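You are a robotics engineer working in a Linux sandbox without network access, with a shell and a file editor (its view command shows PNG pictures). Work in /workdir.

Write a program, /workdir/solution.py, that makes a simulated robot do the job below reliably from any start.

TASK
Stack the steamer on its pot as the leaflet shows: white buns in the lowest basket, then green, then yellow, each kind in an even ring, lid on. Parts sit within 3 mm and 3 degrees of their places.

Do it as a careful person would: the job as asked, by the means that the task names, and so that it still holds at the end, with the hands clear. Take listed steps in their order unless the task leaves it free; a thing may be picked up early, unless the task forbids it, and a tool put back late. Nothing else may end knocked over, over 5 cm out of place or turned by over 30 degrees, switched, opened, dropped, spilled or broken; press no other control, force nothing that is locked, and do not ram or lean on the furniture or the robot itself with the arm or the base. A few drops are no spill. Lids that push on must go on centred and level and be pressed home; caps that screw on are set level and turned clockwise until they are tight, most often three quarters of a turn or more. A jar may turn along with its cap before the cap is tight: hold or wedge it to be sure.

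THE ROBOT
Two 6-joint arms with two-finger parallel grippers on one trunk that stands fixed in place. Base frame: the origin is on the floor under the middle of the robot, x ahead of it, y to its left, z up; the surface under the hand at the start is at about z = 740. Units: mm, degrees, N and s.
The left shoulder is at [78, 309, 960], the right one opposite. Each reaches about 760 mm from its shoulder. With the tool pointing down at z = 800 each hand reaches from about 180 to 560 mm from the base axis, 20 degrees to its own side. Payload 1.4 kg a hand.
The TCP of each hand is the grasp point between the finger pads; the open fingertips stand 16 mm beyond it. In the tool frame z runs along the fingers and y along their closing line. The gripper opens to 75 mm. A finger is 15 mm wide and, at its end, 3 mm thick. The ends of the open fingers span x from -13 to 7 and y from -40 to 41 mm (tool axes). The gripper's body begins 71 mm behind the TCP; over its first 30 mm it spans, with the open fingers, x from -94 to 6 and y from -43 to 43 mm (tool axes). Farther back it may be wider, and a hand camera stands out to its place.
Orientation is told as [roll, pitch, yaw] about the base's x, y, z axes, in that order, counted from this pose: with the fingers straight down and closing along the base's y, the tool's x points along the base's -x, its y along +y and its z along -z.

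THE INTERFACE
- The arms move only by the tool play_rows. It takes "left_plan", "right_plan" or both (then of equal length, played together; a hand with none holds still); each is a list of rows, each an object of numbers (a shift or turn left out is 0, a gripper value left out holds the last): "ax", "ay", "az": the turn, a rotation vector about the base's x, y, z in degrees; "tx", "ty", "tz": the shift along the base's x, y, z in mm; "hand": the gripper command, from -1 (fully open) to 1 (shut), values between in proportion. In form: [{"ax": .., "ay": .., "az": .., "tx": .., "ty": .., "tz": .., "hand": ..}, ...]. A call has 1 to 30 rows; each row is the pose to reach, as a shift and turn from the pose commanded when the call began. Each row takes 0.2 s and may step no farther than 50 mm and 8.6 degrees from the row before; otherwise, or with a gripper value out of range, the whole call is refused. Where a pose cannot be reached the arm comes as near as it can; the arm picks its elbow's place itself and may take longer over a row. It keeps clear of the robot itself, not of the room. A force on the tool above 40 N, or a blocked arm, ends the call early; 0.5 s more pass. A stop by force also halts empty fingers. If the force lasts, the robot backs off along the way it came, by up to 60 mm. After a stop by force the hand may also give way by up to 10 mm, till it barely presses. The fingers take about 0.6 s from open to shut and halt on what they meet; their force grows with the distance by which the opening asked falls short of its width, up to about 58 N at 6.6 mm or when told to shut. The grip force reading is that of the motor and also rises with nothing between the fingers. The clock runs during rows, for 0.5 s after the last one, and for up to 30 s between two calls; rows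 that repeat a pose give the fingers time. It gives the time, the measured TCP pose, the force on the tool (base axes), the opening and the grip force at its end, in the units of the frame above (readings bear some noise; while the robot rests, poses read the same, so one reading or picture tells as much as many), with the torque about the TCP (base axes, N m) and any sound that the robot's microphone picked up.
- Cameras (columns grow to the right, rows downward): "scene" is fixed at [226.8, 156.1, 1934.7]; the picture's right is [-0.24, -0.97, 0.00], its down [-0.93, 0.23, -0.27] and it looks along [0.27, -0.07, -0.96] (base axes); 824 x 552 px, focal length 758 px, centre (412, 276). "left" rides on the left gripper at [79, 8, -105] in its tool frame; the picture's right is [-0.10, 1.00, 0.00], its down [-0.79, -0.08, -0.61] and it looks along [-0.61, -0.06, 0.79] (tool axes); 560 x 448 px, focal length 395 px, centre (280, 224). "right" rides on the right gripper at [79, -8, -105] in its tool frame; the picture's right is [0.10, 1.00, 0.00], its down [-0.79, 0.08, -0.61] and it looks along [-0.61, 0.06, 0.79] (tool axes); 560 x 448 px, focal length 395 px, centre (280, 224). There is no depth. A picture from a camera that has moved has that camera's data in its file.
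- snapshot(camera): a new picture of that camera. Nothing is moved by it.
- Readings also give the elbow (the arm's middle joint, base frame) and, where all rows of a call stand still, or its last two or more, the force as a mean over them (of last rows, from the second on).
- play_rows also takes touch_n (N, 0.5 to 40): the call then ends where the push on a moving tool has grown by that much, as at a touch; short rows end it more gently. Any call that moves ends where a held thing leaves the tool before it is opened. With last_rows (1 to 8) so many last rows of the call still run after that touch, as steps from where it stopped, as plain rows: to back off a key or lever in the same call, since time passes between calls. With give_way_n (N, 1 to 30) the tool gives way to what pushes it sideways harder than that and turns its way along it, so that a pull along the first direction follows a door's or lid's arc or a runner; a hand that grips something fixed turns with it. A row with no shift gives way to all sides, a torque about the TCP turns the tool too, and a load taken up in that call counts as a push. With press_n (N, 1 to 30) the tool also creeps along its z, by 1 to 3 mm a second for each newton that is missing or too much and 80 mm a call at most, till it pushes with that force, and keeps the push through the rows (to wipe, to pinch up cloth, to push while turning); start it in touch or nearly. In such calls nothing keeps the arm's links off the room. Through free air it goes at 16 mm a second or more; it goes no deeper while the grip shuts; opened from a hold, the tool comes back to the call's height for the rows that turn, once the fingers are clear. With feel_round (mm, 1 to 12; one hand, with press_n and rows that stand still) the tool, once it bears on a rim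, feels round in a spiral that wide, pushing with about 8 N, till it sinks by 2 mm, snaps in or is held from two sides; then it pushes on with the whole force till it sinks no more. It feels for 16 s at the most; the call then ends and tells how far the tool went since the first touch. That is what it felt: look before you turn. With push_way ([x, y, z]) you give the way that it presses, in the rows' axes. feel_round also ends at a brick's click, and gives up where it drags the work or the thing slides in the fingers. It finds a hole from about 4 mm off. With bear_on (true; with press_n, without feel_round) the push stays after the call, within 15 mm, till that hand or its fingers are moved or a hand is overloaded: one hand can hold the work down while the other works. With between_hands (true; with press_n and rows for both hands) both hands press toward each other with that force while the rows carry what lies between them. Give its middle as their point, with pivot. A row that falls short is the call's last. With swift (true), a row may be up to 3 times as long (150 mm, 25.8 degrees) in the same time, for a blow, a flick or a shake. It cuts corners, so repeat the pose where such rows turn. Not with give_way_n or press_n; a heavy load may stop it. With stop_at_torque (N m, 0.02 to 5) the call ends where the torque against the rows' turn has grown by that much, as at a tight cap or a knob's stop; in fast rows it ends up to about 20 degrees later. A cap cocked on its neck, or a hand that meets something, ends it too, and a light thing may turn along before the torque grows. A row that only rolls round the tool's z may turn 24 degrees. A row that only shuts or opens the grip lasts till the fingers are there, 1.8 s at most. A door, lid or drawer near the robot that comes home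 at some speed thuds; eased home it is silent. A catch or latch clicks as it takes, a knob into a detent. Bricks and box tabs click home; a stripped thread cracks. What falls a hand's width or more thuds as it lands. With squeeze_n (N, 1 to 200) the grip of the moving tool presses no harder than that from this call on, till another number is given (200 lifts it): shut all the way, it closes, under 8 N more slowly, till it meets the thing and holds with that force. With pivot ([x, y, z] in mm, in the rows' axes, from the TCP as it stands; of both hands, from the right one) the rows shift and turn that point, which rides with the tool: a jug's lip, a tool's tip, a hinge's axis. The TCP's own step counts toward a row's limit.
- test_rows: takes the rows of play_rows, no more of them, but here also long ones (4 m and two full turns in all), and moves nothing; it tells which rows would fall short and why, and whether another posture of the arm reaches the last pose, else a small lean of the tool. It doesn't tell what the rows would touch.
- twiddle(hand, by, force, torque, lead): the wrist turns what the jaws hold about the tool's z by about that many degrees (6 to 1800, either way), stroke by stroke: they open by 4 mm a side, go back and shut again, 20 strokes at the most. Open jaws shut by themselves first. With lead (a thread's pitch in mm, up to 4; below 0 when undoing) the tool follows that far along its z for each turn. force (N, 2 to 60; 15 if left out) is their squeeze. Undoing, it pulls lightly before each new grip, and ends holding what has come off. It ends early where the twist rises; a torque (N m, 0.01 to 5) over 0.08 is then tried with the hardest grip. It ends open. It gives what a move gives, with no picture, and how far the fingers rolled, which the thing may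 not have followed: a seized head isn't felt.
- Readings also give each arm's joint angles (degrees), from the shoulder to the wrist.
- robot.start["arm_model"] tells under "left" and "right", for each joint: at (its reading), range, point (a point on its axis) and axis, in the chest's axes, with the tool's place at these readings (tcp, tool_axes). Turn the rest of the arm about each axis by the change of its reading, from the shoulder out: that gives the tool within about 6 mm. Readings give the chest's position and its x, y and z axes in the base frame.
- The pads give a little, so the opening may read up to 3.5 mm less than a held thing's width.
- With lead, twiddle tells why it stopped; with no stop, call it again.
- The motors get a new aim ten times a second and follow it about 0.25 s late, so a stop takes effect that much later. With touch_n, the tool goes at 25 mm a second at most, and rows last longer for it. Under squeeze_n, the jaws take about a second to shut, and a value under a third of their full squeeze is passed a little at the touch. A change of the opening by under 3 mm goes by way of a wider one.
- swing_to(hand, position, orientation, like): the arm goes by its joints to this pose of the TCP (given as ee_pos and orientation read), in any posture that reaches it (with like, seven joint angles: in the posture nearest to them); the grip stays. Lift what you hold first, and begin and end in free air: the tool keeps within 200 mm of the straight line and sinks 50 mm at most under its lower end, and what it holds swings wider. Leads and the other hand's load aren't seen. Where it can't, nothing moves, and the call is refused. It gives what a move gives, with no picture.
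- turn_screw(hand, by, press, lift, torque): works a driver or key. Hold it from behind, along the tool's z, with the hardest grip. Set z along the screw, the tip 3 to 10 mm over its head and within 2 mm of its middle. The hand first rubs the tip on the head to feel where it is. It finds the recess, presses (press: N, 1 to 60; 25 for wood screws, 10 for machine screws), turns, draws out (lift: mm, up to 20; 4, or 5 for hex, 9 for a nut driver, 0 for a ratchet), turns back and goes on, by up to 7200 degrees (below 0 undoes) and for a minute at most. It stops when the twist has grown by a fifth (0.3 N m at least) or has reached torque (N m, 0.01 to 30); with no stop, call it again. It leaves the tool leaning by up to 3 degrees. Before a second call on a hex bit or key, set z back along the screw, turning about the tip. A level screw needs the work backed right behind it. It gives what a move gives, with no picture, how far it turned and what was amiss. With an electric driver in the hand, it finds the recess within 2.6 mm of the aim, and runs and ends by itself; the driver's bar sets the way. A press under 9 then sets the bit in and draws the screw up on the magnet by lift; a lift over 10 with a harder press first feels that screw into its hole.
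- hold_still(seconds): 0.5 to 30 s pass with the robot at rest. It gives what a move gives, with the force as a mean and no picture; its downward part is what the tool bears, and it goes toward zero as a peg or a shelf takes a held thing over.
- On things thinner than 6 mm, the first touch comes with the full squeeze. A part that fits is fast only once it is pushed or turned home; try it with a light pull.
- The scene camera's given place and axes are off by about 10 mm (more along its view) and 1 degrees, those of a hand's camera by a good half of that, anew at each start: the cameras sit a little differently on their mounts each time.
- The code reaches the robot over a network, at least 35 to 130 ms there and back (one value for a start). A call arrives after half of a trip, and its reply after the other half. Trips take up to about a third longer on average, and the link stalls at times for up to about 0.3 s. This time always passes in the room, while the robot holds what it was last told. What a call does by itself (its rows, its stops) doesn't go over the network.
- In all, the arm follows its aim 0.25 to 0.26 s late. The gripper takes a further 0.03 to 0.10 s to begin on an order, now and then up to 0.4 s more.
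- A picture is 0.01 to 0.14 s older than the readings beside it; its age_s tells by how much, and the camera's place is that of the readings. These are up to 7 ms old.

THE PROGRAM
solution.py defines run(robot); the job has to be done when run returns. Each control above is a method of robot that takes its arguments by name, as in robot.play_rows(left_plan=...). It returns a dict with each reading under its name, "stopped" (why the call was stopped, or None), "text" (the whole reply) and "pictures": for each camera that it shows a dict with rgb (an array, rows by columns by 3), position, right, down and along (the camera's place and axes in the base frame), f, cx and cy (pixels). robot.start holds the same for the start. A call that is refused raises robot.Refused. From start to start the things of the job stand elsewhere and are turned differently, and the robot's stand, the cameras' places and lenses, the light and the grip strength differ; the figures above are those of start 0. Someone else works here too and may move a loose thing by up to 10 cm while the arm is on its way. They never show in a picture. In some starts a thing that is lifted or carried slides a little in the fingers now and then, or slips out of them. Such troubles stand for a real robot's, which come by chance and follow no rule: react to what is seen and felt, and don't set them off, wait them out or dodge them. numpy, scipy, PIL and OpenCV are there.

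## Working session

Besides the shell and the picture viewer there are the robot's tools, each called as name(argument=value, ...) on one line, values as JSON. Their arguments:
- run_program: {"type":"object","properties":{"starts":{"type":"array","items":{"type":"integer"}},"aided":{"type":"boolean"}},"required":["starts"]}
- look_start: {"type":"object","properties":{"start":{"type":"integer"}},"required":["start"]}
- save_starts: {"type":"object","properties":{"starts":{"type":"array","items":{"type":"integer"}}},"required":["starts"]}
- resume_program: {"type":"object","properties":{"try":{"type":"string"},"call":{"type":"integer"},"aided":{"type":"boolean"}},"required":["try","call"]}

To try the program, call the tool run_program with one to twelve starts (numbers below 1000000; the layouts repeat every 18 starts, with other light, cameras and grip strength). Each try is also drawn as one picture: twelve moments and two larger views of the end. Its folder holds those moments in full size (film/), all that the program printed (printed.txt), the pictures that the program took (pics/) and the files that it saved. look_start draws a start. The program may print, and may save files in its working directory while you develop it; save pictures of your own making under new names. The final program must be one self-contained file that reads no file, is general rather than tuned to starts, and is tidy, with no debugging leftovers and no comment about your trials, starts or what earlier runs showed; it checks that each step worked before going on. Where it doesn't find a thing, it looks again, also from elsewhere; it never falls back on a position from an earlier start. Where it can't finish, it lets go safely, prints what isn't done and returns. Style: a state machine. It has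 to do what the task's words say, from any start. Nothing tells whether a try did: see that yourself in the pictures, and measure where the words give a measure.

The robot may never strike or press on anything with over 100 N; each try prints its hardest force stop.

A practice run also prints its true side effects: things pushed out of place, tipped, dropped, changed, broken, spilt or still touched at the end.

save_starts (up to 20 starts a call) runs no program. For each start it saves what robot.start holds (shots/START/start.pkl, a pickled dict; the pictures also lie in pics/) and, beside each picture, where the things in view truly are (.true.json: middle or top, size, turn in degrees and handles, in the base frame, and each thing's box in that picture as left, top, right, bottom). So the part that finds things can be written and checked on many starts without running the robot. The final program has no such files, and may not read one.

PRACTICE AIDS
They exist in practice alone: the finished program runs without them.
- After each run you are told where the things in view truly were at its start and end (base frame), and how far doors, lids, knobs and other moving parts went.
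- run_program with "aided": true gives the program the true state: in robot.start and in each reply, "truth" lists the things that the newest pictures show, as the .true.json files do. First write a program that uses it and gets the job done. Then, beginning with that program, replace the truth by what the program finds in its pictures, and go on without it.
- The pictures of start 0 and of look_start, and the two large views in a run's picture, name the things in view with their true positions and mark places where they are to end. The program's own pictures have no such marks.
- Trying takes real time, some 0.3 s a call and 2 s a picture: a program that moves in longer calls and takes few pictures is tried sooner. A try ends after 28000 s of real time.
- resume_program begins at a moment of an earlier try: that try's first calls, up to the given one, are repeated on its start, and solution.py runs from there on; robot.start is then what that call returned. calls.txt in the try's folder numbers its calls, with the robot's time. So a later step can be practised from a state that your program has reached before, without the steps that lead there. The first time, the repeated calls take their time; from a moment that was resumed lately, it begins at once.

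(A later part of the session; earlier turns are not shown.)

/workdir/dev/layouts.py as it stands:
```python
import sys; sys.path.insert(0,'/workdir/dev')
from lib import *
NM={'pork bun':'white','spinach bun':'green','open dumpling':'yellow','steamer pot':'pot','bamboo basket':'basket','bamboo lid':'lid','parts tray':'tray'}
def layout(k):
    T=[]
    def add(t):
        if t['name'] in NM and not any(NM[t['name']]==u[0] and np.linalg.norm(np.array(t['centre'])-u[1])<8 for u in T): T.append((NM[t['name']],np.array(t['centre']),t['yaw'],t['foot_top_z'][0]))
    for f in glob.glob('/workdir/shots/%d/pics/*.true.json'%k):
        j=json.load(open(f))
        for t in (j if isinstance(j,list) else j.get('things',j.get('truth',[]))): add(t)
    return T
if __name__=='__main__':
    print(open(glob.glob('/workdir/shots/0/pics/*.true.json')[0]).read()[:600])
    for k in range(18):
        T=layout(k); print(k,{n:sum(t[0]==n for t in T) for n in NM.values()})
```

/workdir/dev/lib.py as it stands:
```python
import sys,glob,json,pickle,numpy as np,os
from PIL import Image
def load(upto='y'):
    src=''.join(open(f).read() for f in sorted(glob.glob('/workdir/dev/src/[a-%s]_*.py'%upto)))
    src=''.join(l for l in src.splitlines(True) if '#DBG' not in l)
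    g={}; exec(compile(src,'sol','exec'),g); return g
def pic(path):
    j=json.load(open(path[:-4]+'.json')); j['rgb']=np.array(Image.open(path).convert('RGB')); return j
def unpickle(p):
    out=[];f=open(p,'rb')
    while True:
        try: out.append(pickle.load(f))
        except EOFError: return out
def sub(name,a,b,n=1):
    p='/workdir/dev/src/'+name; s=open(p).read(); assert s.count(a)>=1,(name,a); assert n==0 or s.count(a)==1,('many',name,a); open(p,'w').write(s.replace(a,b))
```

run_program(starts=[264,265,266,267,268,269,270,271,272,273,274,275], aided=false)

```text
start 264: the program ran to its end; ended at 2069 s after 1260 calls; force stops 0; side effects: none; picture: runs/029_start264/film.png
truly, at the start (base frame, mm): steamer pot middle [513.0, 90.0, 777.0], turned -90.0 degrees; bamboo basket middle [406.0, 294.0, 771.0], turned -87.0 degrees; pork bun middle [380.0, -275.0, 758.0], turned -78.0 degrees; pork bun middle [454.0, -359.0, 754.0], turned -21.0 degrees; pork bun middle [354.0, 30.0, 754.0], turned 155.0 degrees; pork bun middle [282.0, -105.0, 754.0], turned -115.0 degrees; pork bun middle [598.0, -104.0, 758.0], turned 84.0 degrees; spinach bun middle [422.0, -101.0, 758.0], turned 76.0 degrees; spinach bun middle [539.0, -286.0, 758.0], turned -73.0 degrees; spinach bun middle [282.0, 123.0, 754.0], turned -153.0 degrees; spinach bun middle [553.0, -41.0, 758.0], turned -5.0 degrees; spinach bun middle [488.0, -76.0, 758.0], turned 179.0 degrees; bamboo basket middle [571.0, 301.0, 771.0], turned -37.0 degrees; open dumpling middle [296.0, 31.0, 755.0], turned -123.0 degrees; open dumpling middle [465.0, -271.0, 759.0], turned 59.0 degrees; open dumpling middle [589.0, -203.0, 759.0], turned -108.0 degrees
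truly, at the end (base frame, mm): steamer pot middle [513.0, 90.0, 777.0], turned -90.0 degrees; bamboo basket middle [513.0, 91.0, 835.0], turned -93.0 degrees; bamboo basket middle [514.0, 92.0, 882.0], turned -93.0 degrees; bamboo basket middle [514.0, 91.0, 929.0], turned -91.0 degrees; bamboo lid middle [512.0, 91.0, 975.0], turned -90.0 degrees; parts tray middle [485.0, 380.0, 746.0], turned -87.0 degrees; parts tray middle [473.0, -171.0, 746.0], turned -90.0 degrees
The steamer is stacked and filled.

start 265: the program ran to its end; ended at 1113 s after 691 calls; force stops 0; side effects: none; picture: runs/029_start265/film.png
truly, at the start (base frame, mm): steamer pot middle [463.0, 240.0, 777.0], turned -90.0 degrees; bamboo basket middle [341.0, 457.0, 771.0], turned -95.0 degrees; pork bun middle [326.0, -29.0, 758.0], turned -49.0 degrees; pork bun middle [321.0, -212.0, 754.0], turned -62.0 degrees; pork bun middle [469.0, 14.0, 758.0], turned -3.0 degrees; pork bun middle [551.0, -68.0, 758.0], turned 151.0 degrees; pork bun middle [287.0, 262.0, 754.0], turned 102.0 degrees; bamboo basket middle [357.0, 623.0, 771.0], turned -70.0 degrees; spinach bun middle [449.0, -142.0, 758.0], turned 165.0 degrees; spinach bun middle [379.0, -86.0, 758.0], turned 168.0 degrees; spinach bun middle [331.0, 70.0, 758.0], turned 12.0 degrees; spinach bun middle [469.0, -36.0, 758.0], turned -172.0 degrees; spinach bun middle [509.0, -239.0, 754.0], turned 163.0 degrees; bamboo basket middle [506.0, 442.0, 771.0], turned -45.0 degrees; open dumpling middle [287.0, 179.0, 755.0], turned -55.0 degrees; open dumpling middle [435.0, 79.0, 759.0], turned -34.0 degrees
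truly, at the end (base frame, mm): steamer pot middle [463.0, 240.0, 777.0], turned -90.0 degrees; bamboo basket middle [463.0, 240.0, 835.0], turned -91.0 degrees; bamboo basket middle [462.0, 240.0, 882.0], turned -91.0 degrees; bamboo basket middle [462.0, 239.0, 929.0], turned -91.0 degrees; bamboo lid middle [464.0, 239.0, 975.0], turned -90.0 degrees; parts tray middle [431.0, 532.0, 746.0], turned -95.0 degrees
The steamer is stacked and filled.

start 266: the program ran to its end; ended at 1638 s after 1017 calls; force stops 0; side effects: none; picture: runs/029_start266/film.png
truly, at the start (base frame, mm): steamer pot middle [487.0, 82.0, 777.0], turned -89.0 degrees; bamboo basket middle [350.0, 288.0, 771.0], turned -91.0 degrees; pork bun middle [321.0, 148.0, 754.0], turned 113.0 degrees; pork bun middle [500.0, -350.0, 754.0], turned 71.0 degrees; pork bun middle [375.0, -356.0, 754.0], turned 178.0 degrees; pork bun middle [522.0, -253.0, 758.0], turned 90.0 degrees; bamboo basket middle [353.0, 454.0, 771.0], turned -66.0 degrees; spinach bun middle [293.0, -283.0, 758.0], turned 30.0 degrees; spinach bun middle [547.0, -161.0, 758.0], turned -116.0 degrees; spinach bun middle [463.0, -106.0, 758.0], turned 10.0 degrees; spinach bun middle [592.0, -80.0, 754.0], turned -128.0 degrees; spinach bun middle [254.0, -184.0, 754.0], turned 100.0 degrees; bamboo basket middle [516.0, 285.0, 771.0], turned -41.0 degrees; open dumpling middle [251.0, -49.0, 755.0], turned 67.0 degrees; open dumpling middle [427.0, -273.0, 759.0], turned 98.0 degrees; open dumpling middle [600.0, -220.0, 755.0], turned -54.0 degrees
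truly, at the end (base frame, mm): steamer pot middle [487.0, 82.0, 777.0], turned -88.0 degrees; bamboo basket middle [487.0, 82.0, 835.0], turned -89.0 degrees; bamboo basket middle [487.0, 82.0, 882.0], turned -88.0 degrees; bamboo basket middle [487.0, 82.0, 929.0], turned -89.0 degrees; bamboo lid middle [486.0, 81.0, 975.0], turned -89.0 degrees; parts tray middle [434.0, 369.0, 746.0], turned -91.0 degrees; parts tray middle [423.0, -171.0, 746.0], turned -90.0 degrees
The steamer is stacked and filled.

start 267: the program ran to its end; ended at 1010 s after 628 calls; force stops 0; side effects: none; picture: runs/029_start267/film.png
truly, at the start (base frame, mm): steamer pot middle [513.0, 190.0, 777.0], turned -90.0 degrees; bamboo basket middle [395.0, 402.0, 771.0], turned -89.0 degrees; pork bun middle [589.0, -64.0, 758.0], turned -44.0 degrees; pork bun middle [601.0, -158.0, 758.0], turned 102.0 degrees; pork bun middle [332.0, 140.0, 754.0], turned -43.0 degrees; pork bun middle [517.0, -116.0, 758.0], turned -54.0 degrees; pork bun middle [588.0, 55.0, 758.0], turned 16.0 degrees; bamboo basket middle [392.0, 568.0, 771.0], turned -64.0 degrees; spinach bun middle [528.0, -254.0, 754.0], turned -179.0 degrees; spinach bun middle [419.0, -65.0, 758.0], turned -144.0 degrees; spinach bun middle [663.0, -132.0, 754.0], turned 101.0 degrees; spinach bun middle [282.0, 9.0, 754.0], turned 51.0 degrees; spinach bun middle [297.0, -139.0, 754.0], turned 81.0 degrees; bamboo basket middle [561.0, 405.0, 771.0], turned -39.0 degrees; open dumpling middle [410.0, 11.0, 759.0], turned 65.0 degrees; open dumpling middle [342.0, 211.0, 755.0], turned -68.0 degrees
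truly, at the end (base frame, mm): steamer pot middle [513.0, 190.0, 777.0], turned -90.0 degrees; bamboo basket middle [513.0, 189.0, 835.0], turned -91.0 degrees; bamboo basket middle [513.0, 189.0, 882.0], turned -90.0 degrees; bamboo basket middle [513.0, 190.0, 929.0], turned -91.0 degrees; bamboo lid middle [514.0, 189.0, 975.0], turned -91.0 degrees; parts tray middle [476.0, 487.0, 746.0], turned -89.0 degrees
The steamer is stacked and filled.

start 268: the program ran to its end; ended at 2156 s after 1303 calls; force stops 0; side effects: none; picture: runs/029_start268/film.png
truly, at the start (base frame, mm): steamer pot middle [513.0, 90.0, 777.0], turned -90.0 degrees; bamboo basket middle [384.0, 291.0, 771.0], turned -89.0 degrees; pork bun middle [435.0, -129.0, 758.0], turned -42.0 degrees; pork bun middle [340.0, -361.0, 754.0], turned -142.0 degrees; pork bun middle [506.0, -100.0, 758.0], turned -113.0 degrees; pork bun middle [444.0, -281.0, 758.0], turned -91.0 degrees; pork bun middle [649.0, -90.0, 754.0], turned 169.0 degrees; bamboo basket middle [383.0, 457.0, 771.0], turned -64.0 degrees; spinach bun middle [328.0, 83.0, 754.0], turned -56.0 degrees; spinach bun middle [540.0, -452.0, 754.0], turned 148.0 degrees; spinach bun middle [387.0, -278.0, 758.0], turned 44.0 degrees; spinach bun middle [751.0, -192.0, 754.0], turned -45.0 degrees; spinach bun middle [561.0, -54.0, 758.0], turned -87.0 degrees; bamboo basket middle [550.0, 292.0, 771.0], turned -39.0 degrees; open dumpling middle [651.0, -327.0, 755.0], turned -126.0 degrees; open dumpling middle [545.0, -212.0, 759.0], turned -65.0 degrees
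truly, at the end (base frame, mm): steamer pot middle [513.0, 90.0, 777.0], turned -90.0 degrees; bamboo basket middle [514.0, 89.0, 835.0], turned -90.0 degrees; bamboo basket middle [513.0, 90.0, 882.0], turned -91.0 degrees; bamboo basket middle [513.0, 90.0, 929.0], turned -90.0 degrees; bamboo lid middle [512.0, 89.0, 975.0], turned -90.0 degrees; parts tray middle [467.0, 375.0, 746.0], turned -89.0 degrees; parts tray middle [473.0, -171.0, 746.0], turned -90.0 degrees
The steamer is stacked and filled.

start 269: the program ran to its end; ended at 1076 s after 671 calls; force stops 0; side effects: none; picture: runs/029_start269/film.png
truly, at the start (base frame, mm): steamer pot middle [463.0, 240.0, 777.0], turned -90.0 degrees; bamboo basket middle [349.0, 466.0, 771.0], turned -95.0 degrees; pork bun middle [305.0, 251.0, 754.0], turned -150.0 degrees; pork bun middle [596.0, -124.0, 754.0], turned 129.0 degrees; pork bun middle [599.0, -47.0, 754.0], turned -140.0 degrees; pork bun middle [388.0, -111.0, 758.0], turned -23.0 degrees; pork bun middle [255.0, 178.0, 754.0], turned -153.0 degrees; spinach bun middle [250.0, 67.0, 754.0], turned 85.0 degrees; spinach bun middle [453.0, 14.0, 758.0], turned -73.0 degrees; spinach bun middle [513.0, 32.0, 758.0], turned -12.0 degrees; spinach bun middle [311.0, -151.0, 758.0], turned -61.0 degrees; spinach bun middle [468.0, -205.0, 754.0], turned 80.0 degrees; bamboo basket middle [515.0, 453.0, 771.0], turned -45.0 degrees; open dumpling middle [397.0, 24.0, 759.0], turned 90.0 degrees; open dumpling middle [611.0, 65.0, 755.0], turned 97.0 degrees; open dumpling middle [450.0, 74.0, 759.0], turned -39.0 degrees
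truly, at the end (base frame, mm): steamer pot middle [463.0, 240.0, 777.0], turned -90.0 degrees; bamboo basket middle [462.0, 240.0, 835.0], turned -91.0 degrees; bamboo basket middle [462.0, 241.0, 882.0], turned -90.0 degrees; bamboo basket middle [463.0, 241.0, 929.0], turned -90.0 degrees; bamboo lid middle [463.0, 240.0, 975.0], turned -90.0 degrees; parts tray middle [439.0, 542.0, 746.0], turned -95.0 degrees
The steamer is stacked and filled.

start 270: the program ran to its end; ended at 1367 s after 851 calls; force stops 0; side effects: none; picture: runs/029_start270/film.png
truly, at the start (base frame, mm): steamer pot middle [513.0, 140.0, 777.0], turned -90.0 degrees; bamboo basket middle [406.0, 350.0, 771.0], turned -91.0 degrees; pork bun middle [643.0, -216.0, 754.0], turned -123.0 degrees; pork bun middle [343.0, 110.0, 754.0], turned 163.0 degrees; pork bun middle [439.0, -22.0, 758.0], turned 69.0 degrees; pork bun middle [407.0, -235.0, 758.0], turned -134.0 degrees; pork bun middle [362.0, -3.0, 758.0], turned -137.0 degrees; bamboo basket middle [408.0, 516.0, 771.0], turned -66.0 degrees; spinach bun middle [352.0, -319.0, 754.0], turned -174.0 degrees; spinach bun middle [596.0, -298.0, 754.0], turned -58.0 degrees; spinach bun middle [523.0, -358.0, 754.0], turned -78.0 degrees; spinach bun middle [405.0, -158.0, 758.0], turned -32.0 degrees; spinach bun middle [563.0, -130.0, 758.0], turned 91.0 degrees; bamboo basket middle [572.0, 347.0, 771.0], turned -41.0 degrees; open dumpling middle [652.0, -32.0, 755.0], turned 96.0 degrees; open dumpling middle [346.0, 184.0, 755.0], turned -29.0 degrees
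truly, at the end (base frame, mm): steamer pot middle [513.0, 140.0, 777.0], turned -90.0 degrees; bamboo basket middle [512.0, 140.0, 835.0], turned -90.0 degrees; bamboo basket middle [512.0, 140.0, 882.0], turned -88.0 degrees; bamboo basket middle [513.0, 139.0, 929.0], turned -89.0 degrees; bamboo lid middle [513.0, 139.0, 975.0], turned -90.0 degrees; parts tray middle [490.0, 432.0, 746.0], turned -91.0 degrees
The steamer is stacked and filled.

start 271: the program ran to its end; ended at 998 s after 643 calls; force stops 0; side effects: none; picture: runs/029_start271/film.png
truly, at the start (base frame, mm): steamer pot middle [384.0, 192.0, 777.0], turned 90.0 degrees; bamboo basket middle [307.0, 395.0, 771.0], turned -91.0 degrees; pork bun middle [337.0, 29.0, 758.0], turned -152.0 degrees; pork bun middle [213.0, -268.0, 754.0], turned -31.0 degrees; pork bun middle [558.0, -129.0, 754.0], turned 106.0 degrees; pork bun middle [400.0, -97.0, 758.0], turned -100.0 degrees; pork bun middle [197.0, -159.0, 754.0], turned 17.0 degrees; bamboo basket middle [308.0, 561.0, 771.0], turned -66.0 degrees; spinach bun middle [276.0, 49.0, 758.0], turned -128.0 degrees; spinach bun middle [222.0, 143.0, 754.0], turned 134.0 degrees; spinach bun middle [322.0, -67.0, 758.0], turned -85.0 degrees; spinach bun middle [257.0, -12.0, 758.0], turned 121.0 degrees; spinach bun middle [254.0, -99.0, 758.0], turned 178.0 degrees; bamboo basket middle [473.0, 393.0, 771.0], turned -41.0 degrees; open dumpling middle [331.0, -261.0, 755.0], turned -27.0 degrees; open dumpling middle [437.0, -179.0, 759.0], turned 44.0 degrees
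truly, at the end (base frame, mm): steamer pot middle [384.0, 192.0, 777.0], turned 90.0 degrees; bamboo basket middle [383.0, 192.0, 835.0], turned -90.0 degrees; bamboo basket middle [383.0, 192.0, 882.0], turned -90.0 degrees; bamboo basket middle [384.0, 192.0, 929.0], turned -90.0 degrees; bamboo lid middle [385.0, 193.0, 975.0], turned -90.0 degrees; parts tray middle [390.0, 477.0, 746.0], turned -91.0 degrees
The steamer is stacked and filled.

start 272: the program ran to its end; ended at 990 s after 644 calls; force stops 0; side effects: none; picture: runs/029_start272/film.png
truly, at the start (base frame, mm): steamer pot middle [474.0, 233.0, 777.0], turned -92.0 degrees; bamboo basket middle [343.0, 432.0, 771.0], turned -89.0 degrees; pork bun middle [440.0, -287.0, 754.0], turned 50.0 degrees; pork bun middle [411.0, 86.0, 758.0], turned -141.0 degrees; pork bun middle [711.0, 18.0, 754.0], turned 73.0 degrees; pork bun middle [597.0, 40.0, 754.0], turned 47.0 degrees; bamboo basket middle [341.0, 598.0, 771.0], turned -64.0 degrees; spinach bun middle [403.0, 21.0, 758.0], turned 150.0 degrees; spinach bun middle [513.0, -42.0, 758.0], turned -50.0 degrees; spinach bun middle [314.0, 173.0, 754.0], turned 104.0 degrees; spinach bun middle [470.0, 69.0, 758.0], turned 173.0 degrees; spinach bun middle [308.0, 87.0, 758.0], turned 27.0 degrees; bamboo basket middle [509.0, 434.0, 771.0], turned -39.0 degrees; open dumpling middle [322.0, 30.0, 759.0], turned -88.0 degrees; open dumpling middle [302.0, 234.0, 755.0], turned -30.0 degrees; open dumpling middle [337.0, -265.0, 755.0], turned -150.0 degrees
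truly, at the end (base frame, mm): steamer pot middle [474.0, 233.0, 777.0], turned -92.0 degrees; bamboo basket middle [475.0, 234.0, 835.0], turned -92.0 degrees; bamboo basket middle [475.0, 233.0, 882.0], turned -93.0 degrees; bamboo basket middle [475.0, 234.0, 929.0], turned -93.0 degrees; bamboo lid middle [475.0, 233.0, 975.0], turned -93.0 degrees; parts tray middle [425.0, 516.0, 746.0], turned -89.0 degrees
The steamer is stacked and filled.

start 273: the program ran to its end; ended at 1263 s after 779 calls; force stops 0; side effects: none; picture: runs/029_start273/film.png
truly, at the start (base frame, mm): steamer pot middle [463.0, 90.0, 777.0], turned -90.0 degrees; bamboo basket middle [346.0, 301.0, 771.0], turned -87.0 degrees; pork bun middle [398.0, -53.0, 758.0], turned 103.0 degrees; pork bun middle [591.0, -165.0, 754.0], turned -160.0 degrees; pork bun middle [430.0, -301.0, 758.0], turned 70.0 degrees; pork bun middle [256.0, -98.0, 754.0], turned 32.0 degrees; pork bun middle [311.0, 151.0, 754.0], turned -96.0 degrees; bamboo basket middle [337.0, 467.0, 771.0], turned -62.0 degrees; spinach bun middle [328.0, -234.0, 758.0], turned 6.0 degrees; spinach bun middle [602.0, -251.0, 754.0], turned -104.0 degrees; spinach bun middle [290.0, 40.0, 754.0], turned -89.0 degrees; spinach bun middle [546.0, -268.0, 758.0], turned 162.0 degrees; spinach bun middle [488.0, -219.0, 758.0], turned -165.0 degrees; bamboo basket middle [512.0, 310.0, 771.0], turned -37.0 degrees; open dumpling middle [413.0, -203.0, 759.0], turned -3.0 degrees; open dumpling middle [526.0, -51.0, 759.0], turned -30.0 degrees
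truly, at the end (base frame, mm): steamer pot middle [463.0, 90.0, 777.0], turned -90.0 degrees; bamboo basket middle [462.0, 90.0, 835.0], turned -91.0 degrees; bamboo basket middle [464.0, 90.0, 882.0], turned -91.0 degrees; bamboo basket middle [463.0, 90.0, 929.0], turned -90.0 degrees; bamboo lid middle [463.0, 89.0, 975.0], turned -90.0 degrees; parts tray middle [424.0, 388.0, 746.0], turned -87.0 degrees; parts tray middle [423.0, -171.0, 746.0], turned -90.0 degrees
The steamer is stacked and filled.

start 274: the program ran to its end; ended at 1753 s after 1126 calls; force stops 0; side effects: none; picture: runs/029_start274/film.png
truly, at the start (base frame, mm): steamer pot middle [430.0, 28.0, 777.0], turned -90.0 degrees; bamboo basket middle [285.0, 257.0, 771.0], turned -95.0 degrees; pork bun middle [552.0, -141.0, 754.0], turned 143.0 degrees; pork bun middle [375.0, -267.0, 758.0], turned -178.0 degrees; pork bun middle [353.0, -178.0, 758.0], turned 94.0 degrees; pork bun middle [481.0, -351.0, 758.0], turned 172.0 degrees; pork bun middle [292.0, -145.0, 758.0], turned 91.0 degrees; bamboo basket middle [298.0, 422.0, 771.0], turned -70.0 degrees; spinach bun middle [681.0, -190.0, 754.0], turned 163.0 degrees; spinach bun middle [282.0, -240.0, 758.0], turned 102.0 degrees; spinach bun middle [420.0, -207.0, 758.0], turned -30.0 degrees; spinach bun middle [422.0, -514.0, 754.0], turned 80.0 degrees; spinach bun middle [499.0, -277.0, 758.0], turned 73.0 degrees; bamboo basket middle [451.0, 244.0, 771.0], turned -45.0 degrees; open dumpling middle [207.0, -3.0, 755.0], turned 1.0 degrees; open dumpling middle [251.0, -350.0, 759.0], turned 103.0 degrees
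truly, at the end (base frame, mm): steamer pot middle [430.0, 28.0, 777.0], turned -90.0 degrees; bamboo basket middle [429.0, 28.0, 835.0], turned -91.0 degrees; bamboo basket middle [429.0, 28.0, 882.0], turned -91.0 degrees; bamboo basket middle [429.0, 28.0, 929.0], turned -89.0 degrees; bamboo lid middle [430.0, 28.0, 975.0], turned 90.0 degrees; parts tray middle [374.0, 333.0, 746.0], turned -95.0 degrees; parts tray middle [373.0, -221.0, 746.0], turned -90.0 degrees
The steamer is stacked and filled.

start 275: the program ran to its end; ended at 2282 s after 1267 calls; force stops 0; side effects: none; picture: runs/029_start275/film.png
truly, at the start (base frame, mm): steamer pot middle [483.0, 32.0, 777.0], turned -91.0 degrees; bamboo basket middle [406.0, 223.0, 771.0], turned -85.0 degrees; pork bun middle [328.0, -53.0, 754.0], turned -73.0 degrees; pork bun middle [583.0, -248.0, 758.0], turned 61.0 degrees; pork bun middle [332.0, -407.0, 754.0], turned 124.0 degrees; pork bun middle [594.0, -165.0, 758.0], turned -30.0 degrees; pork bun middle [440.0, -332.0, 758.0], turned 32.0 degrees; bamboo basket middle [391.0, 388.0, 771.0], turned -60.0 degrees; spinach bun middle [498.0, -390.0, 754.0], turned 98.0 degrees; spinach bun middle [297.0, -295.0, 754.0], turned 178.0 degrees; spinach bun middle [325.0, 20.0, 754.0], turned -90.0 degrees; spinach bun middle [603.0, -334.0, 758.0], turned 108.0 degrees; spinach bun middle [360.0, -311.0, 758.0], turned 174.0 degrees; bamboo basket middle [571.0, 237.0, 771.0], turned -35.0 degrees; open dumpling middle [412.0, -410.0, 755.0], turned -64.0 degrees; open dumpling middle [383.0, -259.0, 759.0], turned 146.0 degrees
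truly, at the end (base frame, mm): steamer pot middle [483.0, 32.0, 777.0], turned -91.0 degrees; bamboo basket middle [482.0, 31.0, 882.0], turned -90.0 degrees; bamboo basket middle [482.0, 32.0, 835.0], turned -90.0 degrees; bamboo basket middle [482.0, 32.0, 929.0], turned -91.0 degrees; open dumpling middle [378.0, 3.0, 755.0], turned 8.0 degrees; open dumpling middle [484.0, 67.0, 928.0], turned -118.0 degrees; open dumpling middle [448.0, 32.0, 928.0], turned 133.0 degrees; open dumpling middle [483.0, -2.0, 928.0], turned 125.0 degrees; bamboo lid middle [557.0, 402.0, 770.0], turned -85.0 degrees; parts tray middle [481.0, 313.0, 746.0], turned -85.0 degrees; parts tray middle [473.0, -221.0, 746.0], turned -90.0 degrees
Not done: the yellow buns, the lid. Last trouble: the next part is not found or cannot be gripped.
```

```bash
cd /workdir; nproc; (for n in 264 265 266 267 268 269 270 271 272 273 274 275; do echo 029_start$n; done) | timeout 400 xargs -P 4 -n 3 python3 dev/rings.py 2>&1 | sort | cut -c1-260
```

```text
2
264 | y #1295 [0.7 1.  0.5 0.9] | g #863 [0.6 1.9 1.2 1.6 2.1] | w #346 [0.3 2.1 0.4 1.8 1.7]
265 | y #712 [1.5 1.  0.6 0.9] | g #490 [0.2 0.2 1.9 0.6 1.2] | w #307 [0.5 0.2 1.1 0.7 0.2]
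266 | y #1021 [1.1 0.8 1.7 1.1] | g #680 [1.9 1.4 0.6 1.6 1.3] | w #298 [1.1 1.6 1.7 1.  1.1]
267 | y #653 [0.4 1.9 0.8 1. ] | g #526 [1.5 1.3 2.3 0.7 0.4] | w #241 [0.2 1.8 1.9 1.7 1.8]
268 | y #1337 [0.9 0.1 1.8 1.8] | g #1000 [1.6 0.5 0.4 0.4 1. ] | w #540 [1.5 1.9 1.4 0.8 1. ]
269 | y #701 [1.  1.3 0.8 1.7] | g #548 [0.1 0.7 0.3 0.9 1.1] | w #335 [1.4 1.2 0.5 0.9 1.5]
270 | y #874 [1.9 1.2 1.3 0.4] | g #657 [1.4 1.7 1.3 1.6 2.3] | w #323 [0.5 1.7 1.  1.6 0.5]
271 | y #663 [1.9 0.6 1.  1.3] | g #482 [1.3 1.1 0.6 1.6 0.5] | w #286 [1.2 0.9 0.7 1.3 0.5]
272 | y #665 [2.  0.5 1.4 1.3] | g #517 [0.4 1.  1.2 0.9 0.7] | w #320 [1.7 1.3 0.6 0.5 1.8]
273 | y #802 [0.9 1.3 1.1 0.9] | g #592 [1.2 0.9 0.8 1.1 0.7] | w #305 [0.5 1.4 0.3 1.7 0.6]
274 | y #1109 [0.5 1.  0.3 1. ] | g #809 [1.  2.5 1.7 1.  1.3] | w #401 [0.8 1.9 0.5 0.9 0.8]
275
```

View /workdir/runs/029_start275/film.png

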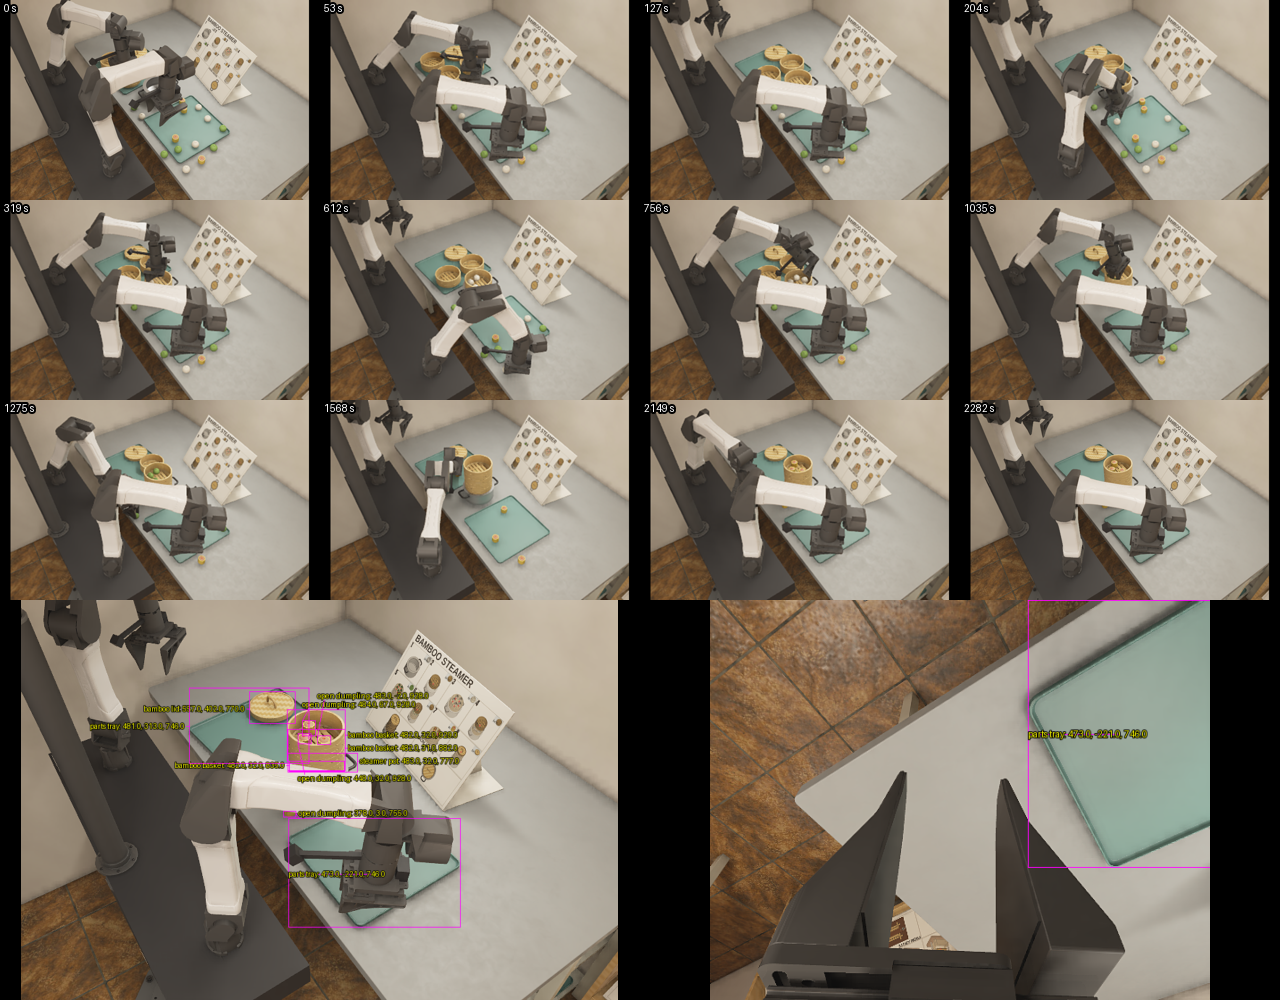

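```bash
cd /workdir; sed -n 255,360p dev/src/h_job.py; cat dev/src/g_plan.py
```

```text
        """Takes the pot's place and the line of its handles from near by."""
        self.use("left")
        pot = self.world.of_kind("pot")[0]
        pot.plain_headings = 0
        for slant, enough in ((28, 2), (36, 2), (20, 2), (44, 1)):
            self.look_at(pot.middle - 45 * heading(wrap(pot.yaw, 180)), 240, slant, wide=slant == 20)
            if pot.plain_headings >= enough:
                self.world.top = pot
                dbg_hook(self)  #DBG
                return self.choose
        self.world.forget(pot)
        raise Trouble("the pot and its handles do not show")

    def choose(self):
        """Picks the next part, the hand and the grip."""
        world, left = self.world, self.hands["left"]
        if self.setbacks > MOST_SETBACKS or self.dead_ends > MOST_DEAD_ENDS or self.takes > MOST_TAKES:
            return self.give_up
        if self.stack_lost:
            return self.find_stack
        if self.lost_at is not None or set(world.missing()) - set(self.sought):
            return self.search
        if world.top is None and world.of_kind("pot"):
            return self.measure_pot
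        if world.top and world.top.kind == "lid":
            return self.finish
        goal, things = self.next_goal() if world.top else (None, [])
        things.sort(key=lambda thing: thing.apart(left.kinematics.base) * (-1 if thing.kind in OUTLINES else 1))
        for self.thing in things:
            if self.thing.doubted and not world.in_stack(self.thing.middle):
                return self.examine
        sound = [thing for thing in things if not (thing.doubted or thing.tipped)]
        for least in CLEARANCES:
            options = chain(((thing, self.direct(thing, goal, least)) for thing in sound),
                            ((thing, self.relay(thing, goal, least)) for thing in sound[::-1]
                             if least < 0 or not world.in_stack(thing.middle)),
                            ((thing, self.righting(thing, least)) for thing in things if thing not in sound))
            for thing, plan in options:
                if plan:
                    self.least_clearance = min(least - 1, -1.5)
                    if least < 2: dbg('  TIER', least)  #DBG
                    return self._chosen(thing, *plan)
        world.forget(*things)
        self.sought, self.dead_ends = [], self.dead_ends + 1
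        raise Trouble("the next part is not found or cannot be gripped")

    def _chosen(self, thing, name, grip, goal):
        self.use(name)
        if goal.kind in OUTLINES and goal.base and thing.apart(goal.middle) < 5:
            # The arm errs in part as it did the last time at that place.
            again = self.goal.base and np.linalg.norm(goal.offset - self.goal.offset) < 9
            miss = (thing.middle - goal.middle) @ about(2, goal.base.yaw) * [1, 1, 0]
            self.aim_off = np.clip(self.aim_off - 0.4 * miss, -1.5, 1.5) if again else np.zeros(3)
            self.replaced.append(goal.offset)
        elif goal.kind in OUTLINES or goal.kind != (self.goal and self.goal.kind):
            self.aim_off = np.zeros(3)
        self.thing, self.grip, self.goal = thing, grip, goal
        self.takes, self.inspected = self.takes + 1, False
        thing.failed_grips.append(grip[1])
        dbg('CHOSEN', name, thing.kind, thing.middle.round(1), 'tool', tool_text(grip[1]), 'in tool', (-grip[0] @ grip[1]).round(1), 'goal', goal.middle.round(1), goal.yaw)  #DBG
        return self.approach

    def approach(self):
        """Brings the open hand over the chosen part and looks whether the grip still suits."""
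        hand, world, thing, (offset, axes, _) = self.hand, self.world, self.thing, self.grip
        kind, planned, planned_yaw = thing.kind, thing.middle, thing.yaw
        rise = rise_at(world, kind, planned) + (0 if kind in OUTLINES else 20)
        hand.grip(opening_at(world, kind, planned))
        self.travel_to(planned + offset + rise * UP, axes)
        if thing not in self.look(inside=world.in_stack(planned)) and not self.inspected:
            return self.inspect
        body = hand.body(hand.model.solve(thing.middle + offset, axes)[0], hand.width)
        if (world.clearance(*body, thing, berth=berth_at(world, planned)) < self.least_clearance
                or thing.apart(planned) > 6 or (kind in RIMS and abs(wrap(thing.yaw - planned_yaw, 180)) > 3)):
            thing.failed_grips.clear()
            return self.choose
        return self.take

    def inspect(self):
        """Looks from farther off for a part that did not show from just above it."""
        world, thing, expected = self.world, self.thing, self.thing.middle
        self.hand.grip(75)
        options = dict(wide=thing.kind in RIMS, inside=world.in_stack(expected), lost=[thing.kind])
        if not any(thing in self.look_at(expected, *stance, **options) for stance in ((280, 25), (330, 42))):
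            world.forget(thing)
            self.lost_at = expected
            raise Trouble("the part was not where it had been seen")
        if thing.apart(expected) > 6 or thing.doubted:
            thing.failed_grips.clear()
            return self.choose
        self.inspected = True
        return self.approach

    def take(self):
        """Lowers the fingers round the part, grips it and lifts it."""
        hand, world, thing, (offset, axes, upright) = self.hand, self.world, self.thing, self.grip
        kind, middle, tolerances = thing.kind, thing.middle, dict(across=1.0, up=1.5, tries=8)
        error = self.lower(middle + offset, axes, ((hand.pose[0] - middle - offset)[2] / 2, 8), **tolerances)
        dbg_pose(self, 'before grip', error.round(1))  #DBG
        stretched = kind in OUTLINES and hand.angles[2] < STRETCHED_ELBOW
        leeway = 7.0 if stretched else 3.2
        if kind in OUTLINES and (self.inspected or axes[2, 2] > -0.7) and abs(error).max() < leeway:
            thing.middle = self.between_fingers(thing)
            if thing.apart(middle) > 1.5:
                error = hand.settle(thing.middle + offset, axes, **tolerances)
                dbg_pose(self, 'before grip again', error.round(1))  #DBG


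# ---------------------------------------------------------------- planning

YAWS = np.arange(0, 360, 6.0)[:, None]
OPEN_TO_TAKE = {"white": 50.0, "green": 50.0, "yellow": 48.0, "basket": 22.0, "lid": 30.0}
OPEN_TO_LEAVE = {"white": 40.0, "green": 40.0, "yellow": 40.0, "basket": 22.0, "lid": 30.0}
GRIPPED = {"white": 33.0, "green": 33.0, "yellow": 31.0, "basket": 6.0, "lid": 8.0}
# Grips on a bun at the end of the reach: the fingers' lean, how far above its waist and how far past its axis.
STRETCHES = (50.5, 52, 53, 54, 55.5, 57, 59), (0, 1.5, 3, 5, 8), (4, 2, 0, -2, -4, -6)
SQUEEZE = {"white": 10, "green": 10, "yellow": 10, "basket": 40, "lid": 40}
# The room asked for round the hand's generous hull, less and less till a grip is found.
CLEARANCES = (2.5, 1.2, 0.9, -0.5, -3.0)
# How far a travelling tool may hang below its command.
SAG = 10.0


def stances(kind, yaw, least):
    """Ways to hold an upright part, by tool heading and variant: TCP from its middle, tool axes, awkwardness."""
    if kind == "lid":
        lean, roll = (grid.ravel() for grid in np.meshgrid(np.arange(-15, 31, 5.0), np.arange(-40, 41, 5.0)))
        axes = tool_axes(yaw + np.array([[90.0], [-90.0]]), lean, roll)
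        return (LID_BAR - LID_EDGE) * UP - axes @ PADS, axes, 0.03 * abs(lean) + 0.03 * abs(roll)
    if kind == "basket":
        lean, side = (grid.ravel() for grid in np.meshgrid(np.arange(10, 36, 5.0), [1, -1]))
        axes = tool_axes(YAWS, lean)
        depth = 22.0
        pad_middle = depth * (np.tan(np.radians(39.5 - lean)) - np.tan(np.radians(lean))) / 2
        offsets = (np.mean(BASKET_RIM) * side[:, None] * axes[..., 1] - depth * UP - axes @ [-1, 0, 16]
                   - pad_middle[:, None] * heading(YAWS))
        return offsets, axes, 0.06 * abs(lean - 20)
    # Leaning fingers reach past the bun's axis. At the end of the reach, a higher grip keeps the camera off the table.
    ways = [(lean, 0, 4 * ramp(lean, 15, 45)) for lean in np.r_[-35, -30, -23, -16, -10:46:5, 48:56:2.5]]
    ways += [(lean, 3, 4) for lean in np.arange(53, 62, 2.0)]
    ways = [(*way, roll) for way in ways for roll in ([0] if kind == "yellow" else [0, -7, 7])]
    # With less room to choose from, the bun may come to lie this much farther out on the fingertips.
    outward = np.interp(least, (-3, -0.5, 1, 1.1), (6.0, 5.0, 3.5, -9.0))
    ways += [(lean, higher, past, 0) for lean, higher, past in product(*STRETCHES)
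             if higher * np.cos(np.radians(lean)) - past * np.sin(np.radians(lean)) < outward]
    lean, higher, past, roll = np.array(ways).T
    axes = tool_axes(YAWS, lean, roll)
    offsets = (WAISTS[kind] - BUN_MIDDLE + higher[:, None]) * UP - axes @ [0, 0, 10.5] + past[:, None] * heading(YAWS)
    lowest = (axes[..., 2, :] @ finger_points(OPEN_TO_TAKE[kind]).T).min(-1) + offsets[..., 2] + BUN_MIDDLE
    offsets[..., 2] += np.maximum(2.8 - lowest, 0)
    awkward = 0.02 * abs(lean - 10) + 0.1 * np.maximum(-10 - lean, 0) + 0.25 * higher
    return offsets, axes, awkward + (lean > 50) * (0.3 * (4 - past) + 0.6 * higher)


def overhang(points, radii, margin):
    """How far each set of balls has to go forward to rise past the robot's plate by a margin."""
    under = (points[..., 2] - radii < PLATE_TOP) & (abs(points[..., 1]) < PLATE_SIDE + margin)
    return (under * (PLATE_FRONT + margin + radii - points[..., 0])).max(-1, initial=0)


def berth_at(world, point):
    """The room that a hand leaves to the stack while it works at a point, or None where it works in the stack."""
    return None if world.in_stack(point) else 10.0


def rate(world, hand, kind, point, positions, axes, widths, without):
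    """Merit and clearance of tool poses for a part at a point, which are reached from straight above.

    A nearly straight elbow, with which the tool is hard to place, counts as a small clearance.
    """
    rise = rise_at(world, kind, point)
    angles, ease = hand.model.solve(positions, axes)
    ease = np.minimum(ease, hand.model.solve(positions + rise * UP, axes)[1])
    bend = angles[..., 2]
    clear, risk = np.full(ease.shape, -99.0), 0.004 * abs(angles[..., 5]) + 6 * np.exp((7 - bend) / 5)
    reached = ease > 1
    if reached.any():
        body = hand.body(angles[reached], widths)
        clear[reached] = world.clearance(*body, without, rise, berth_at(world, point))
        risk[reached] += 0.05 * world.by_leaflet(body[0]).max(-1) + 0.04 * overhang(*body[:2], 32)
    if kind in OUTLINES and world.in_stack(point):
        # Leaning backward brings the fingers' roots down to the rim.
        clear -= 20 * np.maximum(axes[..., 2, 0], 0)
    merit = -6 * np.exp(-clear / 2.5) - 4 * np.exp(-np.maximum(ease, 0) / 8) - risk
    return merit, np.minimum(clear, (bend - 9) / 3.5)


def rise_at(world, kind, point):
    """How far above its place a part is brought before it is lowered."""
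    if kind not in OUTLINES:
        return 26.0
    return BASKET_DEPTH + 10 if world.in_stack(point) else 40.0


def opening_at(world, kind, point):
    return OPEN_TO_LEAVE[kind] + 2 if kind in OUTLINES and world.in_stack(point) else OPEN_TO_TAKE[kind]


class Grips:
    """The grips with which a hand can take a thing at middle, a given line of it counting as upright."""

    def __init__(self, world, hand, thing, middle, upright, least):
        self.world, self.hand, self.thing, self.upright, self.least = world, hand, thing, upright, least
        kind, self.tilt = thing.kind, tilt_to(upright)
        self.offsets, self.axes, awkward = stances(kind, thing.yaw, least)
        positions, axes = middle + self.offsets @ self.tilt.T, self.tilt @ self.axes
        widths = opening_at(world, kind, middle), GRIPPED[kind]
        merit, clear = rate(world, hand, kind, middle, positions, axes, widths, thing)
        merit -= awkward + world.hidden(positions + 40 * UP + axes @ hand.mount[0], middle)
        failures = sum(np.einsum("...ij,ij", axes, failed) > 2.7 for failed in thing.failed_grips)
        merit -= np.where(failures > 1, np.inf, 5 * failures)
        if kind in OUTLINES:
            askew = abs(axes[..., 1] @ thing.axis)
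            merit -= np.where((askew > 0.2) & (upright[2] < 1), np.inf, 9 * askew)
        self.merit = np.where(clear < least, -np.inf, merit)

    def _leaving(self, goal, spin):
        """The merit of setting the thing down at goal, spun by some degrees."""
        world, kind, spun, least = self.world, self.thing.kind, about(2, spin), self.least
        merit, clear = rate(world, self.hand, kind, goal, goal + self.offsets @ spun.T + UP, spun @ self.axes,
                            OPEN_TO_LEAVE[kind], self.thing)
        if kind in OUTLINES and world.in_stack(goal):
            # A bun may have to do with what room its place has.
            least = np.clip(clear.max() - 0.6, max(least - 3, CLEARANCES[-1]), least)
        return np.where(clear < least, -np.inf, merit)

    def best(self, goal, yaw=None):
        """The best grip that also serves at goal, as the TCP from the middle, the tool's axes and the line, or None."""
        if np.isinf(self.merit).all():
            return None
        if yaw is None:
            total = self.merit + self._leaving(goal, 0).max(0)
        else:
            total = self.merit + np.maximum(*(self._leaving(goal, yaw - self.thing.yaw + half) for half in (0, 180)))
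        best = np.unravel_index(np.argmax(total), total.shape)
        if np.isinf(total[best]):
            return None
        return self.tilt @ self.offsets[best], self.tilt @ self.axes[best], self.upright


def plan_set_down(world, hand, goal, goal_yaw):
    """The best heading at which to set the held part down at goal, or None."""
    hold = hand.hold
    yaws = np.arange(0, 360, 3.0) if goal_yaw is None else goal_yaw + np.array([0, 180.0])
    axes = about(2, yaws) @ hold.axes.T
    merit, clear = rate(world, hand, hold.kind, goal, goal + UP - axes @ hold.middle, axes,
                        OPEN_TO_LEAVE[hold.kind], None)
    merit -= 0.002 * np.linalg.norm(rotvec_of(axes @ hand.pose[1].T), axis=1)
    best = np.argmax(merit)
    dbg('  set-down yaw', yaws[best], 'clear', clear[best].round(1), 'tool', tool_text(axes[best]))  #DBG
    return yaws[best] if clear[best] > -2 else None


def viewpoints(world, hand, point, distance, slant, way=np.zeros(3), beside=None):
    """Some readings at which a point, and one beside it, show from about that distance, slant and way."""
    yaw, lean, roll, away = (grid.ravel() for grid in np.meshgrid(
        np.arange(0, 360, 10.0), np.arange(-22, 41, 7.0), [0, -12, 12.0], distance * np.array([0.9, 1, 1.15])))
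    axes = tool_axes(yaw, lean, roll)
    aside = -0.3 * np.sign(hand.hold.middle[1]) if hand.hold and hand.hold.kind == "basket" else 0.0
    sight = axes @ hand.mount[1] @ unit(np.array([aside, -0.29, 1]))
    angles, ease = hand.model.solve(point - away[:, None] * sight - axes @ hand.mount[0], axes)
    merit = (-abs(np.degrees(np.arccos(-sight[:, 2])) - slant) / 10 - 4 * abs(away / distance - 1)
             - abs(angles - hand.angles).sum(1) / 150 - 9 * world.hidden(point - away[:, None] * sight, point)
             + 3 * sight @ way)
    if beside is not None:
        _, down, along = np.einsum("ni,nij->jn", beside - point + away[:, None] * sight, axes @ hand.mount[1])
        merit -= 20 * np.maximum(abs(down / along + 0.2) - 0.26, 0)
    for unreached in hand.unreached:
        ease[abs(angles - unreached)[:, :3].max(1) < 8] = 0
    order = np.flatnonzero(ease > 5)[np.argsort(-merit[ease > 5])][:500]
    if len(order):
        body = hand.body(angles[order], 75.0, hand.hold)
        off_leaflet = world.by_leaflet(body[0]).max(1) <= np.clip(world.by_leaflet(point) - 50, 0, 50)
        over_table = (abs(body[0][..., 1]) + body[1]).max(1) < max(ROOM_SIDE, abs(point[1]) + 30)
        order = order[(world.clearance(*body) > 20) & off_leaflet & over_table]
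    return [angles[order[rank]] for rank in (0, 5, 25, 100) if rank < len(order)]


def peeps(world, hand, view, position, axes, up):
    """Some readings beside and above a tool pose from which much of the stack's rim shows past the held part."""
    shifts = np.array([far * heading(way) + (up + more) * UP for far in np.arange(0, 201 + up, 15.0)
                       for way in np.arange(0, 360, 20.0) for more in (0, 30, 60)])
    rim = world.top.middle + rim_points(BASKET_RIM[1], 0)
    now = hand.pose
    shown = view.sees(now[0] + (rim - position - shifts[:, None]) @ axes @ now[1].T).mean(1)
    angles, ease = hand.model.solve(position + shifts, np.broadcast_to(axes, (len(shifts), 3, 3)))
    merit = np.minimum(shown, 0.8 if up else 0.55) - np.linalg.norm(shifts, axis=1) / 500
    order = np.flatnonzero((ease > 0.5) & (shown > 0.35))
    order = order[np.argsort(-merit[order])][:60]
    if len(order):
        order = order[world.clearance(*hand.body(angles[order], hand.width, hand.hold)) > 12]
    if len(order): dbg('  peep', shifts[order[0]].round(), shown[order[0]])  #DBG
    return angles[order[::15]]


def column(hand, angles, top, pull, margin):
    """Readings that raise the tool to a height.

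    It comes out from under the robot's plate, draws in where the reach ends and leans where a joint does.
    """
    position, axes = hand.model.tool(angles)
    position = position + [overhang(*hand.body(angles, hand.width, hand.hold)[:2], margin), 0, 0]
    heights = np.linspace(position[2], top, int((top - position[2]) / 25) + 2)[1:]
    inward = unit((hand.kinematics.base - position) * [1, 1, 0])
    stops = position * [1, 1, 0] + heights[:, None, None] * UP + np.arange(0, 300, 8.0)[:, None] * inward
    options = hand.model.solve(stops, axes)[0]
    first = np.argmax(options[..., 2] > 14, axis=1)
    raised = [*options[np.arange(len(heights)), first], options[-1, first[-1]:][:pull // 8 + 1][-1]]
    return [angles, *np.clip(raised, *hand.kinematics.limits.T)]


def kept_low(world, hand, path):
    """A path sunk toward its lower end wherever there is room, so that what slips out has not far to fall."""
    positions, axes = hand.model.tool(path)
    track, z = positions * [1, 1, 0], positions[:, 2]
    heights = np.linspace(z, np.minimum(z, min(z[0], z[-1]) + 8), 10)
    lowest, sinking = z.copy(), np.arange(len(path))
    for height in heights[1:]:
        angles, ease = hand.model.solve((track + (height[:, None] - SAG) * UP)[sinking], axes[sinking])
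        body = hand.body(angles, hand.width, hand.hold)
        sinking = sinking[(ease > 3) & (world.clearance(*body) > 20) & (world.by_leaflet(body[0]).max(1) == 0)]
        if not len(sinking):
            break
        lowest[sinking] = height[sinking]
    lowest[[0, -1]] = z[[0, -1]]
    swept = np.linalg.norm(np.diff(track, axis=0), axis=1) + 100 * np.linalg.norm(np.diff(axes[..., 0], axis=0), axis=1)
    gone = np.r_[0, np.cumsum(swept)]
    sunk = np.minimum((lowest - 2 * abs(gone[:, None] - gone)).max(1), z)
    dbg('  low', hand.hold.kind, round(gone[-1]), *(np.interp(np.linspace(1, gone[-1] - 1, 9), gone, h).round().astype(int) for h in (z, sunk)))  #DBG
    return np.where((sunk < z - 1)[:, None], hand.model.solve(track + sunk[:, None] * UP, axes)[0], path)


def route(world, hand, goal):
    """A path of readings up, across and down that keeps clear of the things, or None."""
    start = hand.angles
    lowest = max(hand.model.tool(angles)[0][2] for angles in (start, goal))
    best, best_score = None, -np.inf
    for rise, style in product((0, 25, 55, 90, 130, 180, 240), ((0, 35), (100, 35), (0, 15))):
        up, down = (column(hand, angles, lowest + rise, *style) for angles in (start, goal))
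        stops = np.array(up + down[::-1])
        path = np.vstack([np.linspace(a, b, int(abs(b - a).max() / 1.5) + 2)[:-1]
                          for a, b in zip(stops, stops[1:])] + [goal])
        clear = world.clearance(*hand.body(path, hand.width, hand.hold))
        gone = np.r_[0, np.cumsum(np.linalg.norm(np.diff(hand.model.tool(path)[0], axis=0), axis=1))]
        # Near its ends a path need not be much clearer than they are.
        needs = [np.minimum(clear[0] + gain * gone, clear[-1] + gain * (gone[-1] - gone)) - 2 for gain in (0.25, 0.1)]
        score, least = (clear - np.minimum(needs, [[22], [8]])).min(1)
        if least > -2 and score > best_score:
            best, best_score = path, score
        if score >= 0:
            break
    if best_score < -4: dbg('  route score', round(best_score, 1))  #DBG
    return kept_low(world, hand, best) if hand.hold and best is not None else best
```

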